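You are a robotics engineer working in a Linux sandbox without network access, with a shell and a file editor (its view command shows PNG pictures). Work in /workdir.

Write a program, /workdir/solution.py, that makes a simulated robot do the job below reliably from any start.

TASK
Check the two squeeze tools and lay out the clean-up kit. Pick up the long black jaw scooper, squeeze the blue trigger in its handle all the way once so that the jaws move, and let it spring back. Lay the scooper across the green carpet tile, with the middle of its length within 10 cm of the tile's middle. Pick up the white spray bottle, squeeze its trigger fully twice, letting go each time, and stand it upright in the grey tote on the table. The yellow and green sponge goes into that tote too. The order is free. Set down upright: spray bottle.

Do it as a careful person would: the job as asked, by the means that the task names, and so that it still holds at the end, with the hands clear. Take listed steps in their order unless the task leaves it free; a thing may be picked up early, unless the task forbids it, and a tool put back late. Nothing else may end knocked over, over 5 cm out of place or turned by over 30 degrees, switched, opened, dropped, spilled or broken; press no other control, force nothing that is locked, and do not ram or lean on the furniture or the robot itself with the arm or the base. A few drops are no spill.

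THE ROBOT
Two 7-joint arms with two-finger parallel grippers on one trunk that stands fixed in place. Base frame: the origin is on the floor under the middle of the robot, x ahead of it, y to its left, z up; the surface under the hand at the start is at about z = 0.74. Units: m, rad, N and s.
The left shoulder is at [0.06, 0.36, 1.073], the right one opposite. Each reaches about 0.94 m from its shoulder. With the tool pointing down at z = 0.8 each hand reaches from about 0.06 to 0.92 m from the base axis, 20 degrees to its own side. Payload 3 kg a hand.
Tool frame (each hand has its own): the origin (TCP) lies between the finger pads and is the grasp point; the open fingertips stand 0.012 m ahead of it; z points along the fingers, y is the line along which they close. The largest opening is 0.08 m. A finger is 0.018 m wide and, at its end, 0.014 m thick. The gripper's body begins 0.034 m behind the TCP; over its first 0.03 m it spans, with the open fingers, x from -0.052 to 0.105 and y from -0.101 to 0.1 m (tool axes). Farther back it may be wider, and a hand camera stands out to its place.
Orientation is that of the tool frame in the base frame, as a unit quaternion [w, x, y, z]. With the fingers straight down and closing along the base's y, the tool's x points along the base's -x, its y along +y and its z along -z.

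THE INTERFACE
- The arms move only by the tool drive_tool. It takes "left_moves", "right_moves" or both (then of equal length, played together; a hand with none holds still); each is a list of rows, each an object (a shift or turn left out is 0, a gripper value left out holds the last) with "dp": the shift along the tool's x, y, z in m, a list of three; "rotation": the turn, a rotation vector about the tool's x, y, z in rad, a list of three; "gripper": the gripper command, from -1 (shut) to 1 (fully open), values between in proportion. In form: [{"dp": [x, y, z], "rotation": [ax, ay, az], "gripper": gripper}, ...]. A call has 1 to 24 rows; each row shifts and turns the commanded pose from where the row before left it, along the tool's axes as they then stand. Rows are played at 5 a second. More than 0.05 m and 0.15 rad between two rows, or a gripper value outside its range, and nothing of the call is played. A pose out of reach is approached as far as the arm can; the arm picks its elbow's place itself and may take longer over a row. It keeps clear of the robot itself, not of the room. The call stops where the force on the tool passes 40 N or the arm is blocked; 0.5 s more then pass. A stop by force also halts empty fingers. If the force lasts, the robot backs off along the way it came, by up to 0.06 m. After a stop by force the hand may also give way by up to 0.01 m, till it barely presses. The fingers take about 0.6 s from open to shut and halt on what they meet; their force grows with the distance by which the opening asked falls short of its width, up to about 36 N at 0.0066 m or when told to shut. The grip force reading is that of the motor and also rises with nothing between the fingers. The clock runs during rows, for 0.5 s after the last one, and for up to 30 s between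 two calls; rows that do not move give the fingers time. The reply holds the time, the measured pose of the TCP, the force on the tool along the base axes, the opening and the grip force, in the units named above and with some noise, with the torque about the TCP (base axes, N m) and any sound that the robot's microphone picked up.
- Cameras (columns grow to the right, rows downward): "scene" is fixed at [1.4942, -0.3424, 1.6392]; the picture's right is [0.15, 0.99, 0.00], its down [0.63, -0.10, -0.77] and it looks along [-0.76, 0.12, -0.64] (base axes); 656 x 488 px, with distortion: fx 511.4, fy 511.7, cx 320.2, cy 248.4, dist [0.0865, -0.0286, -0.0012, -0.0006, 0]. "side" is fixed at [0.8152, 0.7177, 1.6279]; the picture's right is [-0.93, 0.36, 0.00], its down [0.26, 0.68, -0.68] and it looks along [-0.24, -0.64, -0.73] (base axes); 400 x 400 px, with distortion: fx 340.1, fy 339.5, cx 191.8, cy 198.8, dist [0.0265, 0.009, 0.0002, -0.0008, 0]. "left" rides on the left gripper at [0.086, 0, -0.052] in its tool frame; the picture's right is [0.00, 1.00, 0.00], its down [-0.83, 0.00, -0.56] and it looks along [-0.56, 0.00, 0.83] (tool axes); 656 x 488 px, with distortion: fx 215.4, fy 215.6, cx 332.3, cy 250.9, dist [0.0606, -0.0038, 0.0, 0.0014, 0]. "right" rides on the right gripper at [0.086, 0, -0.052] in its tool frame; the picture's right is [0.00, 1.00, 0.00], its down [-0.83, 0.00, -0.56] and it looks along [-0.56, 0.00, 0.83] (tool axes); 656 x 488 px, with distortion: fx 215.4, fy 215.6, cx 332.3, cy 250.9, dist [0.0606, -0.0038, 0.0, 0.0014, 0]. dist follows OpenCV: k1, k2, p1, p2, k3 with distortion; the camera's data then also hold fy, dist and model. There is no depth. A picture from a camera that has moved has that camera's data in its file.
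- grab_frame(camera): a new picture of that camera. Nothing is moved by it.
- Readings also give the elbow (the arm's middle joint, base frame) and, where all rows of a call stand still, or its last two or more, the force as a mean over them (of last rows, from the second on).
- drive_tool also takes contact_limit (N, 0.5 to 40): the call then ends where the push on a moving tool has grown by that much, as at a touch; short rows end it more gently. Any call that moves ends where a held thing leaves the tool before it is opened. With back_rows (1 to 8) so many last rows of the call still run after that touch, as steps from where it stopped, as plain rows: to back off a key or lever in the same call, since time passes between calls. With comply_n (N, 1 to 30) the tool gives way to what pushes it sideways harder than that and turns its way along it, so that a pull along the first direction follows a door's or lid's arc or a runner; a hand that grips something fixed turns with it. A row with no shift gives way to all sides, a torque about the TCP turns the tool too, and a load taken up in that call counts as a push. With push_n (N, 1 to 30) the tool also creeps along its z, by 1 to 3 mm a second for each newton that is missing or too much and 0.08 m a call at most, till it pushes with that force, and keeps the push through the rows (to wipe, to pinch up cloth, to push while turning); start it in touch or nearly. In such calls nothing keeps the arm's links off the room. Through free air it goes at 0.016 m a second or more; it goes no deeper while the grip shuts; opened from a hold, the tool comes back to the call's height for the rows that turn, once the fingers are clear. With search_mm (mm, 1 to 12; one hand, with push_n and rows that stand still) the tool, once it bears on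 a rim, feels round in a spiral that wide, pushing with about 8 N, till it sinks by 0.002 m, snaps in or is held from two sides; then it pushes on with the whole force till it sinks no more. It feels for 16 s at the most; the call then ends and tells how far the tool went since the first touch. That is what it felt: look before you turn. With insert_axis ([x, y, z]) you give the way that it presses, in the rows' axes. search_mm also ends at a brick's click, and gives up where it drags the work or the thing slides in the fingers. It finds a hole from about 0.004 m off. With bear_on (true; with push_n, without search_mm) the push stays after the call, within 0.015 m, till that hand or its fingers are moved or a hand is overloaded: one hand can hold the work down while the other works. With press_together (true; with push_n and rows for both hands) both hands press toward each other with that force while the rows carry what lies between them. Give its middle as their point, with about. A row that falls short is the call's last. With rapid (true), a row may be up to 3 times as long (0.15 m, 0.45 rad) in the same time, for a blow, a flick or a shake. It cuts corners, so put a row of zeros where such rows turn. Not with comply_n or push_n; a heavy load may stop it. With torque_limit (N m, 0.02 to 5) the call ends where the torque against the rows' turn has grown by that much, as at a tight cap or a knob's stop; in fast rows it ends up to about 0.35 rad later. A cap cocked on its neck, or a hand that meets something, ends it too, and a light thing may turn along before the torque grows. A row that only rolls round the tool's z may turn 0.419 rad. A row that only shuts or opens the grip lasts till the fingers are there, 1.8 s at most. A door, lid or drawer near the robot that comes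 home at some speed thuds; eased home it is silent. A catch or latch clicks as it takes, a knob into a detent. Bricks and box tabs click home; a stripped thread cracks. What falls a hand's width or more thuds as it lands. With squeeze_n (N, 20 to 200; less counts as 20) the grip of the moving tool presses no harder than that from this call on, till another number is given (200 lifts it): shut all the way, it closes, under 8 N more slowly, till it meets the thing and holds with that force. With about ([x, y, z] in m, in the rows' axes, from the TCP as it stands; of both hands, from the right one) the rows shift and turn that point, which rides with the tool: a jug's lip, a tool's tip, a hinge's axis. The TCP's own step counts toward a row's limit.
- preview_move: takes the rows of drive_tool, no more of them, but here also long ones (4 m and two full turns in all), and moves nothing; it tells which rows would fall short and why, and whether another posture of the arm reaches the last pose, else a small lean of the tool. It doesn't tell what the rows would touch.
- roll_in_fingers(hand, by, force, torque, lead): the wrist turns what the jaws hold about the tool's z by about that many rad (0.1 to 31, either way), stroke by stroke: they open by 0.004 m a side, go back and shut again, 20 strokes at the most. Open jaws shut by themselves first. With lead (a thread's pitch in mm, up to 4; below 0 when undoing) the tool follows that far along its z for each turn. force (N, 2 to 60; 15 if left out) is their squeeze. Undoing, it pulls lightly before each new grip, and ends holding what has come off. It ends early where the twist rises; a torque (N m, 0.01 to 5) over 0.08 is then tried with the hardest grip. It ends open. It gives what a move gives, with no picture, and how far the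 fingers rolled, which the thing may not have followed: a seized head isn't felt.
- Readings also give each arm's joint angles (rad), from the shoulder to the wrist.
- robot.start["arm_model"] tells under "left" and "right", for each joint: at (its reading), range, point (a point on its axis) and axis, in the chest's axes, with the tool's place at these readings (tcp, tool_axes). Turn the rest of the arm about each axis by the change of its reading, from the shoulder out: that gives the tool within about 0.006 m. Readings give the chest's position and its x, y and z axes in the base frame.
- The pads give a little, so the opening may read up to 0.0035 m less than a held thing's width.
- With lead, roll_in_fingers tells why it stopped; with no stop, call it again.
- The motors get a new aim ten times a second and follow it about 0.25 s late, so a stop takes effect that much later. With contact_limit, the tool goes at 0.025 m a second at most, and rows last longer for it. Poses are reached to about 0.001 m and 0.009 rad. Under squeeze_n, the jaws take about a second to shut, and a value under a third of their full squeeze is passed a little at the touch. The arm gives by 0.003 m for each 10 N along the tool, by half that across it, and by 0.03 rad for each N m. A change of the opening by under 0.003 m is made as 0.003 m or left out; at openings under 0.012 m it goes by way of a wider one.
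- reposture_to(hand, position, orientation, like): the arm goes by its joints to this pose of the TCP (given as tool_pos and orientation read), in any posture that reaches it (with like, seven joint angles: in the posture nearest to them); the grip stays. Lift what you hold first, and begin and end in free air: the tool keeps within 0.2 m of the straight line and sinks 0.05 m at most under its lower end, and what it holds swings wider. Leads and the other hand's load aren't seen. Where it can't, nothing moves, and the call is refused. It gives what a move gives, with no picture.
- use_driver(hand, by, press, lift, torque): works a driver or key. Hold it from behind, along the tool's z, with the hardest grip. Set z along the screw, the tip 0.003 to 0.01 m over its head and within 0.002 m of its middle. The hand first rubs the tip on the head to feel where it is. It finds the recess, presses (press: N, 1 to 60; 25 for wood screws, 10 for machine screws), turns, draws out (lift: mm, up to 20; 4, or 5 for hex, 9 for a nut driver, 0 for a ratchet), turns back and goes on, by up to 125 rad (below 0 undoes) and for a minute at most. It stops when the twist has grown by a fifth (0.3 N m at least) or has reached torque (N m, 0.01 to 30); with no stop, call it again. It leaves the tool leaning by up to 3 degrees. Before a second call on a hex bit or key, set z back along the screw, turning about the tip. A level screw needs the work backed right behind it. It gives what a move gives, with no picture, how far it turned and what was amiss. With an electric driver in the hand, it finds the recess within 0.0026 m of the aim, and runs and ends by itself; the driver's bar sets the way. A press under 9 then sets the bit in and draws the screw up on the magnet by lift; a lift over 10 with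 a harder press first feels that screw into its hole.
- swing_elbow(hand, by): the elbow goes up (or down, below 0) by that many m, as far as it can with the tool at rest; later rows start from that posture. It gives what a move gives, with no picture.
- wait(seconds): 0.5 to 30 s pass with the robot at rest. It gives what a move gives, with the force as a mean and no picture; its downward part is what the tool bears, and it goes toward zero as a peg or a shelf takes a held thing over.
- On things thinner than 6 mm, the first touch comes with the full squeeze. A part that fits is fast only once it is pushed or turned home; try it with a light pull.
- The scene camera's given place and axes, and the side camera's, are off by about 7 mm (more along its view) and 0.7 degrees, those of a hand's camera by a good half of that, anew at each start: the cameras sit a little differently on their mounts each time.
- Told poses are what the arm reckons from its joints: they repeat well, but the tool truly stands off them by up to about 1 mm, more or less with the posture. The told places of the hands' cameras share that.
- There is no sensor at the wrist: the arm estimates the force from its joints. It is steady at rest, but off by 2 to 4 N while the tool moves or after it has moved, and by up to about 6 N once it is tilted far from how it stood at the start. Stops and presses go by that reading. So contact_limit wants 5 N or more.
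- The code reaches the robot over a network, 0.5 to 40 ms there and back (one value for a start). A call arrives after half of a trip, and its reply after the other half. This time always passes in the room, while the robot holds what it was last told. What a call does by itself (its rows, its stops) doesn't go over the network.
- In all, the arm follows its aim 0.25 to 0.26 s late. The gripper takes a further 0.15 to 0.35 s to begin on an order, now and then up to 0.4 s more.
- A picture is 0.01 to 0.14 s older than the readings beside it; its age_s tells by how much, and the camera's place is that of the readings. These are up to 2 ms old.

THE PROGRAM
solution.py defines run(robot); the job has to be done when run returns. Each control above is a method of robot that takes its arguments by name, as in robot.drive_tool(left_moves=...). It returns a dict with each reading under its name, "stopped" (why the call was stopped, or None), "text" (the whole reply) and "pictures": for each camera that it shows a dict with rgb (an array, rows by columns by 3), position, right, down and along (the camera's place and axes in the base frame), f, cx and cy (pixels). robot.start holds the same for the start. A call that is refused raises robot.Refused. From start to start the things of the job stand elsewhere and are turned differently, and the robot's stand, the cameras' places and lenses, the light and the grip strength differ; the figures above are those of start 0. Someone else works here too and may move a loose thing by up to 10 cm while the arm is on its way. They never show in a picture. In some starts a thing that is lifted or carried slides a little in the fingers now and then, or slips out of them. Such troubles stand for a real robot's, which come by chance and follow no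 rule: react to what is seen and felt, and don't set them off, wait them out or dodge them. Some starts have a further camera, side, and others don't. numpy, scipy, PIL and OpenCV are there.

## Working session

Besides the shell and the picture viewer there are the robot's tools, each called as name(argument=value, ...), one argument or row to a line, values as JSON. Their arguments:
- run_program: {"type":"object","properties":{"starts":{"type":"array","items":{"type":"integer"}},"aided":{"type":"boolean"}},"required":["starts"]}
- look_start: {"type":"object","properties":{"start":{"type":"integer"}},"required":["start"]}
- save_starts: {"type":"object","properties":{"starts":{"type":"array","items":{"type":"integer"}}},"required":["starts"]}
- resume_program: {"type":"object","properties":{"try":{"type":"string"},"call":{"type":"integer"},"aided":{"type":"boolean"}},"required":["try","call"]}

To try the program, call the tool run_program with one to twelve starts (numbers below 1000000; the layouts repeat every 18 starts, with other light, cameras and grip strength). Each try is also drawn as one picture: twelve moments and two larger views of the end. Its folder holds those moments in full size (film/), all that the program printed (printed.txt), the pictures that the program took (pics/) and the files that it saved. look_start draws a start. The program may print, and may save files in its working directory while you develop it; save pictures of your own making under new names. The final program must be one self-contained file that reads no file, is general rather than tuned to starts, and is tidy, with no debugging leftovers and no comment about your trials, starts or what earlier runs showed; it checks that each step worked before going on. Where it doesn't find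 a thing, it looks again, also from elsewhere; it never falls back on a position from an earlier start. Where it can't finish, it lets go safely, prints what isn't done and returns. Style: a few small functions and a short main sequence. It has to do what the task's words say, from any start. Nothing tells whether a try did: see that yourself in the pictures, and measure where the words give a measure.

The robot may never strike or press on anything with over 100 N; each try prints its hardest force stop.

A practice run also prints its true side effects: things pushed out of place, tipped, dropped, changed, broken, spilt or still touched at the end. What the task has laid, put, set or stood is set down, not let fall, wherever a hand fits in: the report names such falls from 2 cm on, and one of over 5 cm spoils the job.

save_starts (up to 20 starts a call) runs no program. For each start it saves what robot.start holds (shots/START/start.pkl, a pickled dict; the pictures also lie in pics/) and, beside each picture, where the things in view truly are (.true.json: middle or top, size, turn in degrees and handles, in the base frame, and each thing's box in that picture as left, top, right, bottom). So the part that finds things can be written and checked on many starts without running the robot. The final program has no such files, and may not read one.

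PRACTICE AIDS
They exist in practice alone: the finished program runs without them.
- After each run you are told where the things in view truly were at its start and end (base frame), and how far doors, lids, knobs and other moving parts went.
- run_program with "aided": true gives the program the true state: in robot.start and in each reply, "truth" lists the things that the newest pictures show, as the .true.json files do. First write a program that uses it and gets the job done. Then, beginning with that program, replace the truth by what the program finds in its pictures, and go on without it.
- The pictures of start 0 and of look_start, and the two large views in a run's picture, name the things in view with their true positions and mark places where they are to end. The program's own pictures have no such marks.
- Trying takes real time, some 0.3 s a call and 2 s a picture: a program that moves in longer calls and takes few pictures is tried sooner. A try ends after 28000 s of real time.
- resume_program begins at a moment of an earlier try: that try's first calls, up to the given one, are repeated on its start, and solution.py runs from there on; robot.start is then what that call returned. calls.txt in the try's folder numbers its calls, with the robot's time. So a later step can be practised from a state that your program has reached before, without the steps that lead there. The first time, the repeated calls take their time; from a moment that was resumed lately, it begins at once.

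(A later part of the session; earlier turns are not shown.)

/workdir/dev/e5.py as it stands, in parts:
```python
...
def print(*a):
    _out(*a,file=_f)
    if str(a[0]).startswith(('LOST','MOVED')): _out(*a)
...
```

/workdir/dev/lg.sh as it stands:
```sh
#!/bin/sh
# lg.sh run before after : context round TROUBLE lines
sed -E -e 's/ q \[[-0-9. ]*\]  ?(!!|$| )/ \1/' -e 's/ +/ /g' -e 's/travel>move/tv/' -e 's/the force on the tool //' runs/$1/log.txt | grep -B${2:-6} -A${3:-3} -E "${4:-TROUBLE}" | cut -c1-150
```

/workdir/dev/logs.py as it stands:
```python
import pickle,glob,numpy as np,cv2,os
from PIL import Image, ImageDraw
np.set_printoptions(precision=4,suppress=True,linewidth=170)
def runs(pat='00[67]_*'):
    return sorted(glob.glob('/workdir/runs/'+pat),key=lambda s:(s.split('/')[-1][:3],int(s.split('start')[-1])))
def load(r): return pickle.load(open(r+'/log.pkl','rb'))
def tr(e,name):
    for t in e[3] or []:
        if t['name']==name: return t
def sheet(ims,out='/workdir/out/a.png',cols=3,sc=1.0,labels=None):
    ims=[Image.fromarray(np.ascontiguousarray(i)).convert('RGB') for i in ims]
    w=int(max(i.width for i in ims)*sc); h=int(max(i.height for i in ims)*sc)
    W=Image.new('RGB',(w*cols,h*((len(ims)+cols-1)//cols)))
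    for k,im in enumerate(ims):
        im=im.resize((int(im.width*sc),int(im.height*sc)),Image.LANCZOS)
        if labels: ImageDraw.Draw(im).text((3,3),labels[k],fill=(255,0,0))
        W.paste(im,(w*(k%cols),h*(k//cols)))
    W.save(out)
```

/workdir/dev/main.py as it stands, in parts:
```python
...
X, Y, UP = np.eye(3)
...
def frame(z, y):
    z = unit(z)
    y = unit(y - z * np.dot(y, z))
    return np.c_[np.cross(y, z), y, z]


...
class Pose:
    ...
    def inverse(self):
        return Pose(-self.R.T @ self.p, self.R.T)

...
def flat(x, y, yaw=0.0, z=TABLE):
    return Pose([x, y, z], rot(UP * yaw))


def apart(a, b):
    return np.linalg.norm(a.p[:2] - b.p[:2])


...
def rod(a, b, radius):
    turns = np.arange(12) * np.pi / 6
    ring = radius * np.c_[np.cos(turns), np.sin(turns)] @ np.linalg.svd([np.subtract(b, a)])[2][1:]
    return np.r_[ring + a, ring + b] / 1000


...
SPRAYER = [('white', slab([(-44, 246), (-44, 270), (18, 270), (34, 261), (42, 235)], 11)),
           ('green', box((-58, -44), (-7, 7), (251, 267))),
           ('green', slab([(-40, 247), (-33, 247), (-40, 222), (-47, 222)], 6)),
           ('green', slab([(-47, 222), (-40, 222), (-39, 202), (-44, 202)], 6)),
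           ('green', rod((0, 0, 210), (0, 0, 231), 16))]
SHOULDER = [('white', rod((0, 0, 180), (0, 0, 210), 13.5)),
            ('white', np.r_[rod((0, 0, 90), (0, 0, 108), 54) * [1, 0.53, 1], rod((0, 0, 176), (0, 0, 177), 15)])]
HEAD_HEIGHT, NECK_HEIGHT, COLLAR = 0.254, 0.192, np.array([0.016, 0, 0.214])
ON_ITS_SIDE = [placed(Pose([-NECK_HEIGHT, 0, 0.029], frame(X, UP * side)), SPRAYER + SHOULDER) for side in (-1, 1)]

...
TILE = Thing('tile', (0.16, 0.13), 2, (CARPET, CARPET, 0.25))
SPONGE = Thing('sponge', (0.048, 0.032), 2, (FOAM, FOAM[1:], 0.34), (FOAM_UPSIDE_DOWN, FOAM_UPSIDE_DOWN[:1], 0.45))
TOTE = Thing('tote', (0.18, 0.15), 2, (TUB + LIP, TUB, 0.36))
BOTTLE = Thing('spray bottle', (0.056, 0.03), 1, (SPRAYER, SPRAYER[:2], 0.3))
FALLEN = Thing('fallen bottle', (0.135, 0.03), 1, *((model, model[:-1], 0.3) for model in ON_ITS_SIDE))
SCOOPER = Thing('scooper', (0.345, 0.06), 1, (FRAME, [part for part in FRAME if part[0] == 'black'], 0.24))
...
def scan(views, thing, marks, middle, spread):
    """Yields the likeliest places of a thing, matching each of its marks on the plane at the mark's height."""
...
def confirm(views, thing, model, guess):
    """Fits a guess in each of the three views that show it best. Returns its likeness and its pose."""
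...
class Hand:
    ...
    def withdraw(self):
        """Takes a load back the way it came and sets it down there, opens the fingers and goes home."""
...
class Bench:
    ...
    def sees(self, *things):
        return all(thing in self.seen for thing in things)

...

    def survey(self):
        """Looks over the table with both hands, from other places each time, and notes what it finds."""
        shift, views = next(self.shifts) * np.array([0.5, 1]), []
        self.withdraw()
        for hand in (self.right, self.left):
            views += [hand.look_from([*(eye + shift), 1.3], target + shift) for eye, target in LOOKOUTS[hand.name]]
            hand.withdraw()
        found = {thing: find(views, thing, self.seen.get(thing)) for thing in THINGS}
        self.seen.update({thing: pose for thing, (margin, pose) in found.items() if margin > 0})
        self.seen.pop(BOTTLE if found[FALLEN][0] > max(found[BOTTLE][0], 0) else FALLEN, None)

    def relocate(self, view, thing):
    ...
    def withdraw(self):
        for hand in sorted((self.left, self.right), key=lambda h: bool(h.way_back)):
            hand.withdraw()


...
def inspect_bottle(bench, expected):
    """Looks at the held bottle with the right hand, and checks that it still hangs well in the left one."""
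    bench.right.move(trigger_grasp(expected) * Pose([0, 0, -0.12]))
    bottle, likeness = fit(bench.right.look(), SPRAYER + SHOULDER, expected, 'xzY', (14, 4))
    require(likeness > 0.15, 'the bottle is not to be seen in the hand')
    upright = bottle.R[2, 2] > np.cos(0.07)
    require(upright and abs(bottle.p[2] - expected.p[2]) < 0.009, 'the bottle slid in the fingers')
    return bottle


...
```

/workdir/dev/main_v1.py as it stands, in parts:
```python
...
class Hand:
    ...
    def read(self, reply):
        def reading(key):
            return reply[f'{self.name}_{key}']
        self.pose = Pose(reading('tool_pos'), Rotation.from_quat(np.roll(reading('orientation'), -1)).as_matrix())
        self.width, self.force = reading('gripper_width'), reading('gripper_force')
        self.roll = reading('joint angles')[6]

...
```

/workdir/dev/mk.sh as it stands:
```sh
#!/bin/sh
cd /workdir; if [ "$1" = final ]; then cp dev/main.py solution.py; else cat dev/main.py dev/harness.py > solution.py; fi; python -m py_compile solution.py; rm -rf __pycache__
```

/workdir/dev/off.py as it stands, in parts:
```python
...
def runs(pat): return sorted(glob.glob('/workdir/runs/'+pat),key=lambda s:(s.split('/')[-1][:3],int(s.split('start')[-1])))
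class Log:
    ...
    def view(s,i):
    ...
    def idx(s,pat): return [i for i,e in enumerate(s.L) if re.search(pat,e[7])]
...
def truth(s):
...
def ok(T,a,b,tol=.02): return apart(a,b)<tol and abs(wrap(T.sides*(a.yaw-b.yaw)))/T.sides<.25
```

View /workdir/out/a.png

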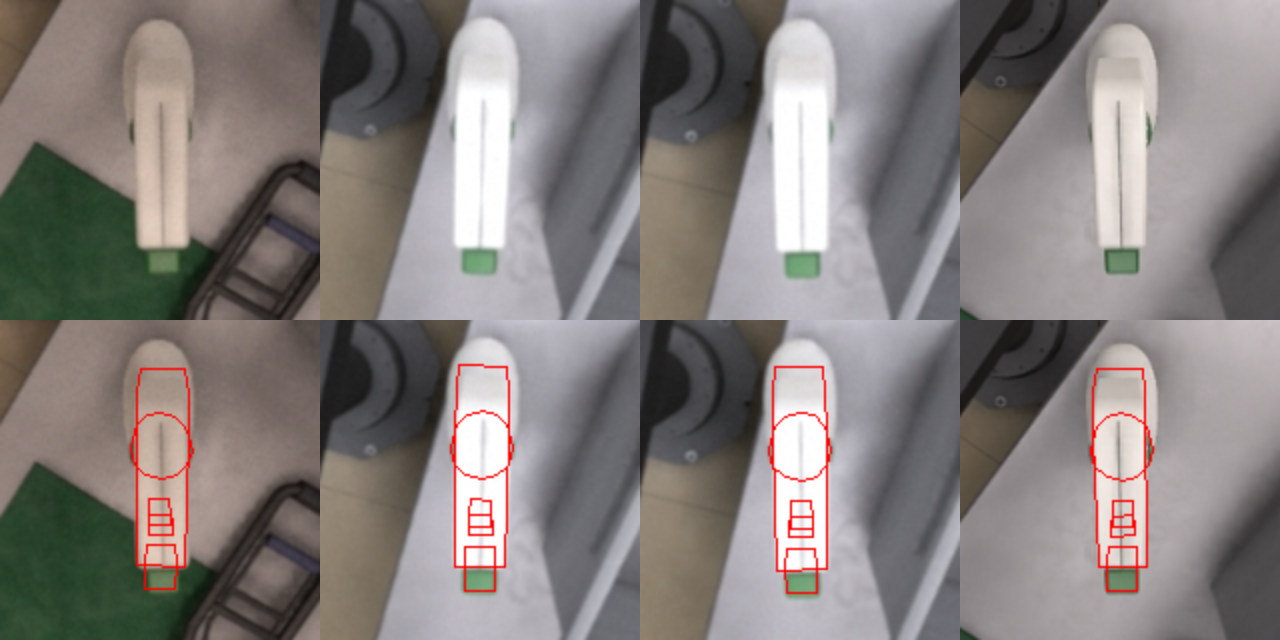

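```bash
cd /workdir/dev; nproc; cat > t_bot.py <<'E'
from off import *
from multiprocessing import Pool
cv2.setNumThreads(1)
BODY=[('white', np.r_[rod((0,0,4),(0,0,108),54)*[1,.53,1], rod((0,0,176),(0,0,177),15)]),SHOULDER[0]]
V={'spr':(SPRAYER,SPRAYER[:2],.3),'sho':(SPRAYER+SHOULDER,SPRAYER[:2],.3),'body':(SPRAYER+BODY,SPRAYER[:2],.3)}
def one(r):
    L=Log(r); tr=truth(L.start)[BOTTLE]; out={}
    sv=[L.view(i) for i in range(6)]; ci=L.idx('fetch_bottle>approach')[0]
    gs=list(scan(sv,BOTTLE,SPRAYER[:2],(0.64,-0.1),(0.42,0.68)))
    cg=[tr]+list(scan([L.view(ci)],BOTTLE,SPRAYER[:2],tr.p,(.12,.12)))
    for k,(model,_,_) in V.items():
        res=[confirm(sv,BOTTLE,model,g) for g in gs]; cres=[confirm([L.view(ci)],BOTTLE,model,g) for g in cg]
        t=lambda rs: max([q for q,p in rs if ok(BOTTLE,p,tr)],default=0); f=lambda rs,d: max([q for q,p in rs if not ok(BOTTLE,p,tr) and apart(p,tr)>=d],default=0)
        e=(tr.inverse()*max(cres,key=lambda x:x[0])[1])
        out[k]=(t(res),f(res,0),f(res,.06),t(cres),f(cres,0),e.p[0]*1000,e.p[1]*1000,np.degrees(e.yaw))
    return r.split('/')[-1],out
if __name__=='__main__':
    R=Pool(4).map(one,runs('017_*')+runs('022_*')+runs('016_*'))
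    for k in V:
        a=np.array([o[k] for _,o in R]); print(k)
        print(' survey true',np.sort(a[:,0])[:6].round(2),'false',np.sort(a[:,1])[-4:].round(2),'far false',np.sort(a[:,2])[-4:].round(2),'diff',np.sort(a[:,0]-a[:,1])[:5].round(2))
        print(' close true',np.sort(a[:,3])[:6].round(2),'false',np.sort(a[:,4])[-4:].round(2),'diff',np.sort(a[:,3]-a[:,4])[:4].round(2),'err mean',a[:,5:].mean(0).round(1),'sd',a[:,5:].std(0).round(1))
E
OMP_NUM_THREADS=1 timeout 560 python t_bot.py
```

```text
2
spr
 survey true [0.32 0.33 0.34 0.35 0.36 0.37] false [0.3  0.31 0.32 0.33] far false [0.3  0.31 0.32 0.33] diff [0.05 0.07 0.08 0.09 0.09]
 close true [0.2  0.24 0.27 0.32 0.35 0.36] false [0.23 0.32 0.34 0.35] diff [0.03 0.11 0.11 0.14] err mean [ 2.9 -0.2 -0.1] sd [1.2 1.3 0.6]
sho
 survey true [0.29 0.3  0.3  0.34 0.39 0.39] false [0.19 0.19 0.22 0.26] far false [0.19 0.19 0.22 0.26] diff [0.15 0.16 0.17 0.2  0.2 ]
 close true [0.25 0.26 0.38 0.43 0.43 0.44] false [0.19 0.24 0.25 0.3 ] diff [0.14 0.14 0.19 0.2 ] err mean [ 3.  -0.2 -0.1] sd [1.2 1.2 0.5]
body
 survey true [0.23 0.25 0.27 0.28 0.35 0.36] false [0.18 0.18 0.18 0.21] far false [0.18 0.18 0.18 0.21] diff [0.09 0.1  0.11 0.13 0.17]
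 close true [0.25 0.25 0.38 0.43 0.44 0.44] false [0.19 0.24 0.26 0.29] diff [0.13 0.14 0.19 0.19] err mean [ 2.9 -0.2 -0.1] sd [1.2 1.2 0.6]
```

```bash
cd /workdir/dev; cat > t_bot2.py <<'E'
from off import *
from multiprocessing import Pool
cv2.setNumThreads(1)
V={'spr':SPRAYER,'sho':SPRAYER+SHOULDER}
def one(r):
    L=Log(r); txt=open(r+'/log.txt').read(); m=re.findall(r'find spray bottle \[ *(\S+) +(\S+?) *\] (\S+)',txt)[-1]
    tr=flat(float(m[0]),float(m[1]),np.radians(float(m[2]))); out={}
    fallen=r.split('/')[-1][:3] in ('018','020','021')
    ids=list(range(6)) if fallen else L.idx('survey')[-6:]; sv=[L.view(i) for i in ids]
    gs=list(scan(sv,BOTTLE,SPRAYER[:2],(0.64,-0.1),(0.42,0.68)))
    ci=[i for i in L.idx('do_bottle>approach')]
    for k,model in V.items():
        res=[confirm(sv,BOTTLE,model,g) for g in gs]
        t=max([q for q,p in res if ok(BOTTLE,p,tr)],default=0); f=max([q for q,p in res if not ok(BOTTLE,p,tr)],default=0)
        out[k]=(t,f,confirm([L.view(ci[-1])],BOTTLE,model,tr)[0] if ci else 1)
    return r.split('/')[-1],out,fallen
if __name__=='__main__':
    R=Pool(2).map(one,[r for r in runs('017_*') if 'start30' not in r]+runs('022_*')+runs('018_*')+runs('020_*')+runs('021_*'))
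    for k in V:
        a=np.array([o[k] for _,o,f in R if not f]); print(k)
        print(' final survey true',np.sort(a[:,0])[:6].round(2),'false',np.sort(a[:,1])[-4:].round(2),'diff',np.sort(a[:,0]-a[:,1])[:5].round(2),'after set-down',np.sort(a[:,2])[:4].round(2))
        print(' fallen: false',[round(o[k][1],2) for _,o,f in R if f])
E
OMP_NUM_THREADS=1 timeout 560 python t_bot2.py
```

```text
spr
 final survey true [0.51 0.54 0.54 0.56 0.57 0.57] false [0.25 0.26 0.27 0.3 ] diff [0.2  0.29 0.3  0.33 0.34] after set-down [0.42 0.46 0.47 0.47]
 fallen: false [np.float32(0.28), np.float32(0.15), np.float32(0.18)]
sho
 final survey true [0.46 0.5  0.51 0.53 0.53 0.54] false [0.18 0.18 0.19 0.2 ] diff [0.29 0.33 0.35 0.36 0.37] after set-down [0.45 0.5  0.5  0.5 ]
 fallen: false [np.float32(0.18), np.float32(0.09), np.float32(0.14)]
```

```bash
cd /workdir; python - <<'E'
p='dev/main.py'; s=open(p).read()
def rep(a,b):
    global s
    assert s.count(a)==1,(s.count(a),a); s=s.replace(a,b)
rep("""           ('green', rod((0, 0, 210), (0, 0, 231), 16))]
SHOULDER = [('white', rod((0, 0, 180), (0, 0, 210), 13.5)),
            ('white', np.r_[""","""           ('green', rod((0, 0, 210), (0, 0, 231), 16)),
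           ('white', rod((0, 0, 180), (0, 0, 210), 13.5)),
           ('white', np.r_[""")
rep("frame(X, UP * side)), SPRAYER + SHOULDER)","frame(X, UP * side)), SPRAYER)")
rep("(SPRAYER, SPRAYER[:2], 0.3))","(SPRAYER, SPRAYER[:2], 0.24))")
rep("SPRAYER + SHOULDER, expected","SPRAYER, expected")
rep('''    def survey(self):
        """Looks over the table with both hands, from other places each time, and notes what it finds."""
        shift, views = next(self.shifts) * np.array([0.5, 1]), []
        self.withdraw()
''','''    def survey(self):
        """Frees the hands and looks over the table; again from other places, as long as a thing is missing."""
        self.withdraw()
        for _ in range(3):
            self.look_around(next(self.shifts) * np.array([0.5, 1]))
            if self.sees(TOTE, TILE, SCOOPER, SPONGE) and (self.sees(BOTTLE) or self.sees(FALLEN)):
                break

    def look_around(self, shift):
        views = []
''')
open(p,'w').write(s)
E
grep -n SHOULDER dev/main.py; awk 'length>120{print FILENAME": "FNR": "length}' dev/main.py; dev/mk.sh
```

```text
(no output)
```

run_program(
  starts=[44,45,46,47,48,49],
)

```text
start 44: the program ran to its end; ended at 299 s after 150 calls; force stops 0; side effects: none; picture: runs/023_start44/film.png
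truly, at the start (base frame, m): sponge middle [0.474, 0.357, 0.756]; grey tote middle [0.735, 0.189, 0.83], turned 80.0 degrees; jaw scooper middle [0.685, -0.343, 0.782], turned 2.0 degrees; scooper trigger middle [0.686, -0.364, 0.784], slid to -0.0 (shut 0.0, open 0.034); carpet tile middle [0.454, -0.341, 0.742], turned 85.0 degrees; spray bottle middle [0.444, 0.173, 0.875], turned -81.0 degrees; spray bottle trigger middle [0.438, 0.21, 0.965], turned to -0.0 degrees (shut 0.0, open 20.0); rack box top [0.735, 0.189, 0.744], turned 80.0 degrees
truly, at the end (base frame, m): sponge middle [0.776, 0.184, 0.76]; grey tote middle [0.735, 0.189, 0.83], turned 80.0 degrees; jaw scooper middle [0.455, -0.303, 0.782], turned 0.0 degrees; scooper trigger middle [0.456, -0.323, 0.784], slid to -0.0 (shut 0.0, open 0.034); carpet tile middle [0.454, -0.341, 0.742], turned 85.0 degrees; spray bottle middle [0.678, 0.111, 0.879], turned 170.0 degrees; spray bottle trigger middle [0.714, 0.105, 0.969], turned to -0.0 degrees (shut 0.0, open 20.0); rack box top [0.735, 0.189, 0.744], turned 80.0 degrees; front scooper jaw middle [0.455, -0.65, 0.864], turned to -0.0 degrees (shut 0.0, open 42.0); bottle cap middle [0.628, 0.78, 0.955], turned -82.0 degrees; back scooper jaw middle [0.455, -0.659, 0.772], turned to -0.0 degrees (shut 0.0, open 42.0); crumpled paper towel middle [0.458, 0.723, 0.787], its own corners [[0.404, 0.783, 0.741], [0.434, 0.658, 0.74], [0.551, 0.69, 0.766], [0.507, 0.793, 0.759]], 29% lying open
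truly, parts that move: scooper trigger slides from 0 (shut) to 34 (open) mm: -0 at the start, -0 to 34 on the way, -0 at the end; spray bottle trigger turns from 0 (shut) to 20 (open) degrees: -0 at the start, -0 to 20 on the way, -0 at the end; front scooper jaw turns from 0 (shut) to 42 (open) degrees: -0 at the start, -0 to 42 on the way, -0 at the end; kitchen scale tare button slides from 0 (shut) to 2 (open) mm: -0 at the start, -0 to -0 on the way, -0 at the end; back scooper jaw turns from 0 (shut) to 42 (open) degrees: -0 at the start, -0 to 42 on the way, -0 at the end
The job is done.

start 45: the program ran to its end; ended at 257 s after 133 calls; force stops 0; side effects: none; picture: runs/023_start45/film.png
truly, at the start (base frame, m): sponge middle [0.424, 0.308, 0.756]; grey tote middle [0.717, 0.088, 0.83], turned 21.0 degrees; jaw scooper middle [0.635, -0.443, 0.782], turned 2.0 degrees; scooper trigger middle [0.636, -0.464, 0.784], slid to -0.0 (shut 0.0, open 0.034); carpet tile middle [0.47, -0.45, 0.742], turned -90.0 degrees; spray bottle middle [0.404, -0.149, 0.875], turned -43.0 degrees; spray bottle trigger middle [0.377, -0.124, 0.965], turned to -0.0 degrees (shut 0.0, open 20.0); rack box top [0.717, 0.088, 0.744], turned 21.0 degrees
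truly, at the end (base frame, m): sponge middle [0.744, 0.088, 0.76]; grey tote middle [0.717, 0.088, 0.83], turned 21.0 degrees; jaw scooper middle [0.462, -0.41, 0.782], turned 0.0 degrees; scooper trigger middle [0.462, -0.431, 0.784], slid to -0.0 (shut 0.0, open 0.034); carpet tile middle [0.47, -0.45, 0.742], turned -90.0 degrees; spray bottle middle [0.651, 0.02, 0.879], turned -69.0 degrees; spray bottle trigger middle [0.638, 0.054, 0.969], turned to -0.0 degrees (shut 0.0, open 20.0); rack box top [0.717, 0.088, 0.744], turned 21.0 degrees; bottle cap middle [0.578, 0.68, 0.955], turned -82.0 degrees; front scooper jaw middle [0.46, -0.758, 0.864], turned to -0.0 degrees (shut 0.0, open 42.0); crumpled paper towel middle [0.408, 0.624, 0.787], its own corners [[0.354, 0.683, 0.741], [0.384, 0.558, 0.74], [0.501, 0.59, 0.766], [0.457, 0.693, 0.759]], 29% lying open; drink bottle middle [0.578, 0.68, 0.85], turned -82.0 degrees
truly, parts that move: scooper trigger slides from 0 (shut) to 34 (open) mm: -0 at the start, -0 to 34 on the way, -0 at the end; spray bottle trigger turns from 0 (shut) to 20 (open) degrees: -0 at the start, -0 to 20 on the way, -0 at the end; kitchen scale tare button slides from 0 (shut) to 2 (open) mm: -0 at the start, -0 to -0 on the way, -0 at the end; front scooper jaw turns from 0 (shut) to 42 (open) degrees: -0 at the start, -0 to 42 on the way, -0 at the end; back scooper jaw turns from 0 (shut) to 42 (open) degrees: -0 at the start, -0 to 42 on the way, -0 at the end
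The job is done.

start 46: the program ran to its end; ended at 322 s after 163 calls; force stops 0; side effects: none; picture: runs/023_start46/film.png
truly, at the start (base frame, m): sponge middle [0.462, 0.34, 0.756]; grey tote middle [0.755, 0.123, 0.83], turned -18.0 degrees; jaw scooper middle [0.635, -0.393, 0.782], turned 2.0 degrees; scooper trigger middle [0.636, -0.414, 0.784], slid to -0.0 (shut 0.0, open 0.034); carpet tile middle [0.47, -0.4, 0.742], turned -90.0 degrees; spray bottle middle [0.443, 0.111, 0.875], turned 21.0 degrees; spray bottle trigger middle [0.408, 0.098, 0.965], turned to -0.0 degrees (shut 0.0, open 20.0); rack box top [0.755, 0.123, 0.744], turned -18.0 degrees
truly, at the end (base frame, m): sponge middle [0.756, 0.091, 0.76]; grey tote middle [0.755, 0.123, 0.83], turned -17.0 degrees; jaw scooper middle [0.473, -0.363, 0.782], turned 0.0 degrees; scooper trigger middle [0.473, -0.383, 0.784], slid to -0.0 (shut 0.0, open 0.034); carpet tile middle [0.47, -0.4, 0.742], turned -90.0 degrees; spray bottle middle [0.659, 0.113, 0.879], turned -107.0 degrees; spray bottle trigger middle [0.67, 0.148, 0.969], turned to -0.0 degrees (shut 0.0, open 20.0); rack box top [0.755, 0.123, 0.744], turned -17.0 degrees; bottle cap middle [0.578, 0.73, 0.955], turned -82.0 degrees; front scooper jaw middle [0.472, -0.71, 0.864], turned to -0.0 degrees (shut 0.0, open 42.0); crumpled paper towel middle [0.408, 0.674, 0.787], its own corners [[0.354, 0.733, 0.741], [0.384, 0.608, 0.74], [0.501, 0.64, 0.766], [0.457, 0.743, 0.759]], 29% lying open; drink bottle middle [0.578, 0.73, 0.85], turned -82.0 degrees
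truly, parts that move: scooper trigger slides from 0 (shut) to 34 (open) mm: -0 at the start, -0 to 34 on the way, -0 at the end; spray bottle trigger turns from 0 (shut) to 20 (open) degrees: -0 at the start, -0 to 20 on the way, -0 at the end; front scooper jaw turns from 0 (shut) to 42 (open) degrees: -0 at the start, -0 to 42 on the way, -0 at the end; kitchen scale tare button slides from 0 (shut) to 2 (open) mm: -0 at the start, -0 to -0 on the way, -0 at the end; back scooper jaw turns from 0 (shut) to 42 (open) degrees: -0 at the start, -0 to 42 on the way, -0 at the end
Trouble: stopped in row 11 (left hand): the held thing left the tool; the commanded pose is now the measured one
The job is done.

start 47: the program ran to its end; ended at 259 s after 131 calls; force stops 0; side effects: none; picture: runs/023_start47/film.png
truly, at the start (base frame, m): sponge middle [0.5, 0.236, 0.756]; grey tote middle [0.818, 0.139, 0.83], turned 178.0 degrees; jaw scooper middle [0.685, -0.443, 0.782], turned 2.0 degrees; scooper trigger middle [0.686, -0.464, 0.784], slid to -0.0 (shut 0.0, open 0.034); carpet tile middle [0.441, -0.32, 0.742], turned -87.0 degrees; spray bottle middle [0.382, -0.018, 0.875], turned 46.0 degrees; spray bottle trigger middle [0.357, -0.044, 0.965], turned to -0.0 degrees (shut 0.0, open 20.0); rack box top [0.818, 0.139, 0.744], turned 178.0 degrees
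truly, at the end (base frame, m): sponge middle [0.809, 0.117, 0.76]; grey tote middle [0.818, 0.139, 0.83], turned 178.0 degrees; jaw scooper middle [0.438, -0.28, 0.782], turned 0.0 degrees; scooper trigger middle [0.438, -0.3, 0.784], slid to -0.0 (shut 0.0, open 0.034); carpet tile middle [0.441, -0.32, 0.742], turned -87.0 degrees; spray bottle middle [0.761, 0.223, 0.879], turned 178.0 degrees; spray bottle trigger middle [0.797, 0.222, 0.969], turned to -0.0 degrees (shut 0.0, open 20.0); rack box top [0.818, 0.139, 0.744], turned 178.0 degrees; bottle cap middle [0.628, 0.68, 0.955], turned -82.0 degrees; front scooper jaw middle [0.438, -0.627, 0.864], turned to -0.0 degrees (shut 0.0, open 42.0); crumpled paper towel middle [0.458, 0.624, 0.787], its own corners [[0.404, 0.683, 0.741], [0.434, 0.558, 0.74], [0.551, 0.59, 0.766], [0.507, 0.693, 0.759]], 29% lying open; back scooper jaw middle [0.438, -0.636, 0.772], turned to -0.0 degrees (shut 0.0, open 42.0); drink bottle middle [0.628, 0.68, 0.85], turned -82.0 degrees
truly, parts that move: scooper trigger slides from 0 (shut) to 34 (open) mm: -0 at the start, -0 to 34 on the way, -0 at the end; spray bottle trigger turns from 0 (shut) to 20 (open) degrees: -0 at the start, -0 to 20 on the way, -0 at the end; kitchen scale tare button slides from 0 (shut) to 2 (open) mm: -0 at the start, -0 to -0 on the way, -0 at the end; front scooper jaw turns from 0 (shut) to 42 (open) degrees: -0 at the start, -0 to 42 on the way, -0 at the end; back scooper jaw turns from 0 (shut) to 42 (open) degrees: -0 at the start, -0 to 42 on the way, -0 at the end
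The job is done.

start 48: the program ran to its end; ended at 359 s after 183 calls; force stops 0; side effects: none; picture: runs/023_start48/film.png
truly, at the start (base frame, m): sponge middle [0.512, 0.462, 0.756]; grey tote middle [0.703, 0.151, 0.83], turned 176.0 degrees; jaw scooper middle [0.685, -0.393, 0.782], turned 2.0 degrees; scooper trigger middle [0.686, -0.414, 0.784], slid to -0.0 (shut 0.0, open 0.034); carpet tile middle [0.52, -0.4, 0.742], turned -90.0 degrees; spray bottle middle [0.46, -0.107, 0.875], turned 125.0 degrees; spray bottle trigger middle [0.481, -0.137, 0.965], turned to -0.0 degrees (shut 0.0, open 20.0); rack box top [0.703, 0.151, 0.744], turned 176.0 degrees
truly, at the end (base frame, m): sponge middle [0.712, 0.108, 0.76]; grey tote middle [0.703, 0.151, 0.83], turned 176.0 degrees; jaw scooper middle [0.52, -0.361, 0.782], turned 0.0 degrees; scooper trigger middle [0.52, -0.381, 0.784], slid to -0.0 (shut 0.0, open 0.034); carpet tile middle [0.52, -0.4, 0.742], turned -90.0 degrees; spray bottle middle [0.644, 0.223, 0.879], turned 176.0 degrees; spray bottle trigger middle [0.68, 0.22, 0.969], turned to -0.0 degrees (shut 0.0, open 20.0); rack box top [0.703, 0.151, 0.744], turned 176.0 degrees; bottle cap middle [0.628, 0.73, 0.955], turned -82.0 degrees; front scooper jaw middle [0.52, -0.708, 0.864], turned to -0.0 degrees (shut 0.0, open 42.0); crumpled paper towel middle [0.458, 0.674, 0.787], its own corners [[0.404, 0.733, 0.741], [0.434, 0.608, 0.74], [0.551, 0.64, 0.766], [0.507, 0.743, 0.759]], 29% lying open
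truly, parts that move: scooper trigger slides from 0 (shut) to 34 (open) mm: -0 at the start, -0 to 34 on the way, -0 at the end; spray bottle trigger turns from 0 (shut) to 20 (open) degrees: -0 at the start, -0 to 20 on the way, -0 at the end; kitchen scale tare button slides from 0 (shut) to 2 (open) mm: -0 at the start, -0 to -0 on the way, -0 at the end; front scooper jaw turns from 0 (shut) to 42 (open) degrees: -0 at the start, -0 to 42 on the way, -0 at the end; back scooper jaw turns from 0 (shut) to 42 (open) degrees: -0 at the start, -0 to 42 on the way, -0 at the end
Trouble: stopped in row 5 (left hand): the held thing left the tool; the commanded pose is now the measured one
Trouble: stopped in row 4 (left hand): the held thing left the tool; the commanded pose is now the measured one
The job is done.

start 49: the program ran to its end; ended at 313 s after 161 calls; force stops 0; side effects: none; picture: runs/023_start49/film.png
truly, at the start (base frame, m): sponge middle [0.521, 0.371, 0.756]; grey tote middle [0.666, 0.126, 0.83], turned -176.0 degrees; jaw scooper middle [0.585, -0.393, 0.782], turned 2.0 degrees; scooper trigger middle [0.586, -0.414, 0.784], slid to -0.0 (shut 0.0, open 0.034); carpet tile middle [0.42, -0.4, 0.742], turned -90.0 degrees; spray bottle middle [0.298, 0.093, 0.875], turned 129.0 degrees; spray bottle trigger middle [0.32, 0.064, 0.965], turned to -0.0 degrees (shut 0.0, open 20.0); rack box top [0.666, 0.126, 0.744], turned -176.0 degrees
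truly, at the end (base frame, m): sponge middle [0.691, 0.113, 0.76]; grey tote middle [0.666, 0.126, 0.83], turned -176.0 degrees; jaw scooper middle [0.418, -0.374, 0.782], turned 0.0 degrees; scooper trigger middle [0.418, -0.395, 0.784], slid to -0.0 (shut 0.0, open 0.034); carpet tile middle [0.42, -0.4, 0.742], turned -90.0 degrees; spray bottle middle [0.584, 0.069, 0.879], turned 95.0 degrees; spray bottle trigger middle [0.587, 0.033, 0.969], turned to -0.0 degrees (shut 0.0, open 20.0); rack box top [0.666, 0.126, 0.744], turned -176.0 degrees; bottle cap middle [0.528, 0.73, 0.955], turned -82.0 degrees; front scooper jaw middle [0.416, -0.722, 0.864], turned to -0.0 degrees (shut 0.0, open 42.0); drink bottle middle [0.528, 0.73, 0.85], turned -82.0 degrees; crumpled paper towel middle [0.358, 0.674, 0.787], its own corners [[0.304, 0.733, 0.741], [0.334, 0.608, 0.74], [0.451, 0.64, 0.766], [0.407, 0.743, 0.759]], 29% lying open
truly, parts that move: scooper trigger slides from 0 (shut) to 34 (open) mm: -0 at the start, -0 to 34 on the way, -0 at the end; spray bottle trigger turns from 0 (shut) to 20 (open) degrees: -0 at the start, -0 to 20 on the way, -0 at the end; front scooper jaw turns from 0 (shut) to 42 (open) degrees: -0 at the start, -0 to 42 on the way, -0 at the end; kitchen scale tare button slides from 0 (shut) to 2 (open) mm: -0 at the start, -0 to -0 on the way, -0 at the end; back scooper jaw turns from 0 (shut) to 42 (open) degrees: -0 at the start, -0 to 42 on the way, -0 at the end
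The job is done.
```

```bash
cd /workdir; for s in 46 48; do echo == $s; dev/lg.sh 023_start$s 1 0 | sed 's/work>//' | cut -c1-110; done; echo; grep -E 'do_sponge>(take|carry|put_in|approach)' runs/023_start46/log.txt | sed -E 's/ +/ /g; s/work>do_sponge>//; s/the force on the tool //' | cut -c1-130 | tail -12; grep -h 'find spray' runs/023_*/log.txt | sed -E 's/.*margin/margin/' | sort | head -4; echo; grep -hE ' F \[' runs/023_*/log.txt runs/022_*/log.txt | grep -v -E 'check_(scooper|bottle)' | sed -E 's/ +/ /g; s/work>//' | awk -F'F \\[' '{split($2,a,/[] ]+/); i=(a[1]=="")?2:1; h=sqrt(a[i]^2+a[i+1]^2); if(h>5.5||a[i+2]>5) print}' | cut -c1-110 | head
```

```text
== 46
 53.1 #24 l do_sponge>fetch_bottle>carry>move [ 0.421 -0.161 1.054] w0.0000 g35 F [-1 0 0] !! the held thing l
 53.1 TROUBLE stopped in row 11 (left hand): the held thing left the tool; the commanded pose is now the measu
== 48
 94.1 #41 l do_bottle>fetch_bottle>carry>move [ 0.458 -0.103 1.054] w0.0000 g17 F [ 1 0 -2] !! the held thing 
 94.1 TROUBLE stopped in row 5 (left hand): the held thing left the tool; the commanded pose is now the measur
--
 145.4 #66 l do_bottle>fetch_bottle>carry>move [ 0.454 -0.103 1.041] w0.0000 g17 F [ 0 -2 -3] !! the held thin
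 145.4 TROUBLE stopped in row 4 (left hand): the held thing left the tool; the commanded pose is now the measu

 109.6 #50 l take>take>move [0.46 0.342 0.763] w0.0798 g0 F [-2 1 0] q [ 0. 0.3 0. 2.7 -0.1 0.1 -2.2] 
 111.8 #51 l take>take>grip [0.46 0.341 0.764] w0.0490 g5 F [-2 1 1] q [ 0. 0.3 0. 2.7 -0.1 0.1 -2.2] 
 114.1 #52 l carry>move [0.461 0.343 1.07 ] w0.0490 g5 F [0 1 1] q [ 0. -0.4 0. 2.5 0. 1.1 -2.3] 
 117.8 #53 l carry>move [0.757 0.096 1.071] w0.0490 g5 F [-2 0 1] q [ 0.2 0.7 0.2 1.1 0.1 1.4 -1.6] 
 117.8 #54 pic 14 left put_in_tote>look
 129.2 #55 l put_in_tote>set_down>carry>move [0.758 0.097 0.808] w0.0490 g5 F [1 0 1] q [ 0.2 1. 0.2 1.3 0.1 0.9 -1.6] 
 131.8 #56 l put_in_tote>set_down [0.757 0.096 0.777] w0.0490 g6 F [-2 0 2] q [ 0.2 1. 0.2 1.3 0.1 0.9 -1.6] 
 133.9 #57 l put_in_tote>set_down>grip [0.757 0.096 0.777] w0.0802 g0 F [-2 0 2] q [ 0.2 1. 0.2 1.3 0.1 0.9 -1.6] 
 135.8 #58 l approach>travel>move [0.757 0.095 1.091] w0.0802 g0 F [-1 1 0] q [ 0.2 0.7 0.2 1. 0.1 1.4 -1.5] 
 136.8 #59 l approach>travel>move [0.758 0.098 1.09 ] w0.0802 g0 F [0 0 0] q [ 0.3 0.7 0.1 1. -0.1 1.5 -1.5] 
 137.7 #60 l approach>travel>move [0.758 0.097 1.06 ] w0.0802 g0 F [1 2 3] q [ 0.3 0.7 0.1 1.1 -0.1 1.4 -1.5] 
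 137.7 #61 pic 15 left approach>look
margin 0.08 q 0.32 other 0.13
margin 0.12 q 0.36 other 0.13
margin 0.16 q 0.30 other 0.13
margin 0.18 q 0.42 other 0.15
```

```bash
cd /workdir; python - <<'E'
import ast,re,json,glob
s=open('dev/main.py').read(); t=ast.parse(s)
names=set()
for n in ast.walk(t):
    if isinstance(n,(ast.FunctionDef,ast.ClassDef)): names.add(n.name)
    if isinstance(n,ast.Name) and isinstance(n.ctx,ast.Store): names.add(n.id)
    if isinstance(n,ast.Attribute) and isinstance(n.ctx,ast.Store): names.add(n.attr)
print('unused:',[n for n in names if len(re.findall(r'\b'+n+r'\b',s))<2])
print([l for l in s.splitlines() if '#' in l and '------' not in l])
print({t['yaw'] for f in glob.glob('shots/10/pics/*.true.json') for t in json.load(open(f))['things'] if t['name']=='grey tote'})
E
grep -nE 'open\(|truth|pickle|print\(' dev/main.py; dev/mk.sh final; wc -l solution.py; cp dev/main.py dev/main_v4.py
```

```text
unused: ['__add__', '__getitem__', '__mul__', 'run', '__call__']
['NEAR_LIMIT, RIGHT_LIMIT = 0.34, -0.83  # x and y up to which the table can be relied on', 'TRAVEL = 1.09  # a height at which the hands clear all things', "# The bottle's frame has its origin in the middle of the base, and the nozzle toward -x.", "# The scooper's frame has its origin in the grip bar, and the jaws toward -x.", '# Where each hand holds its camera for a survey, and the point of the table that it aims at.']
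{-18.0}
955:            print(f'Trouble: {trouble}')
958:    print('NOT DONE: ' + '; '.join(undone) if undone else 'The job is done.')
958 solution.py
```

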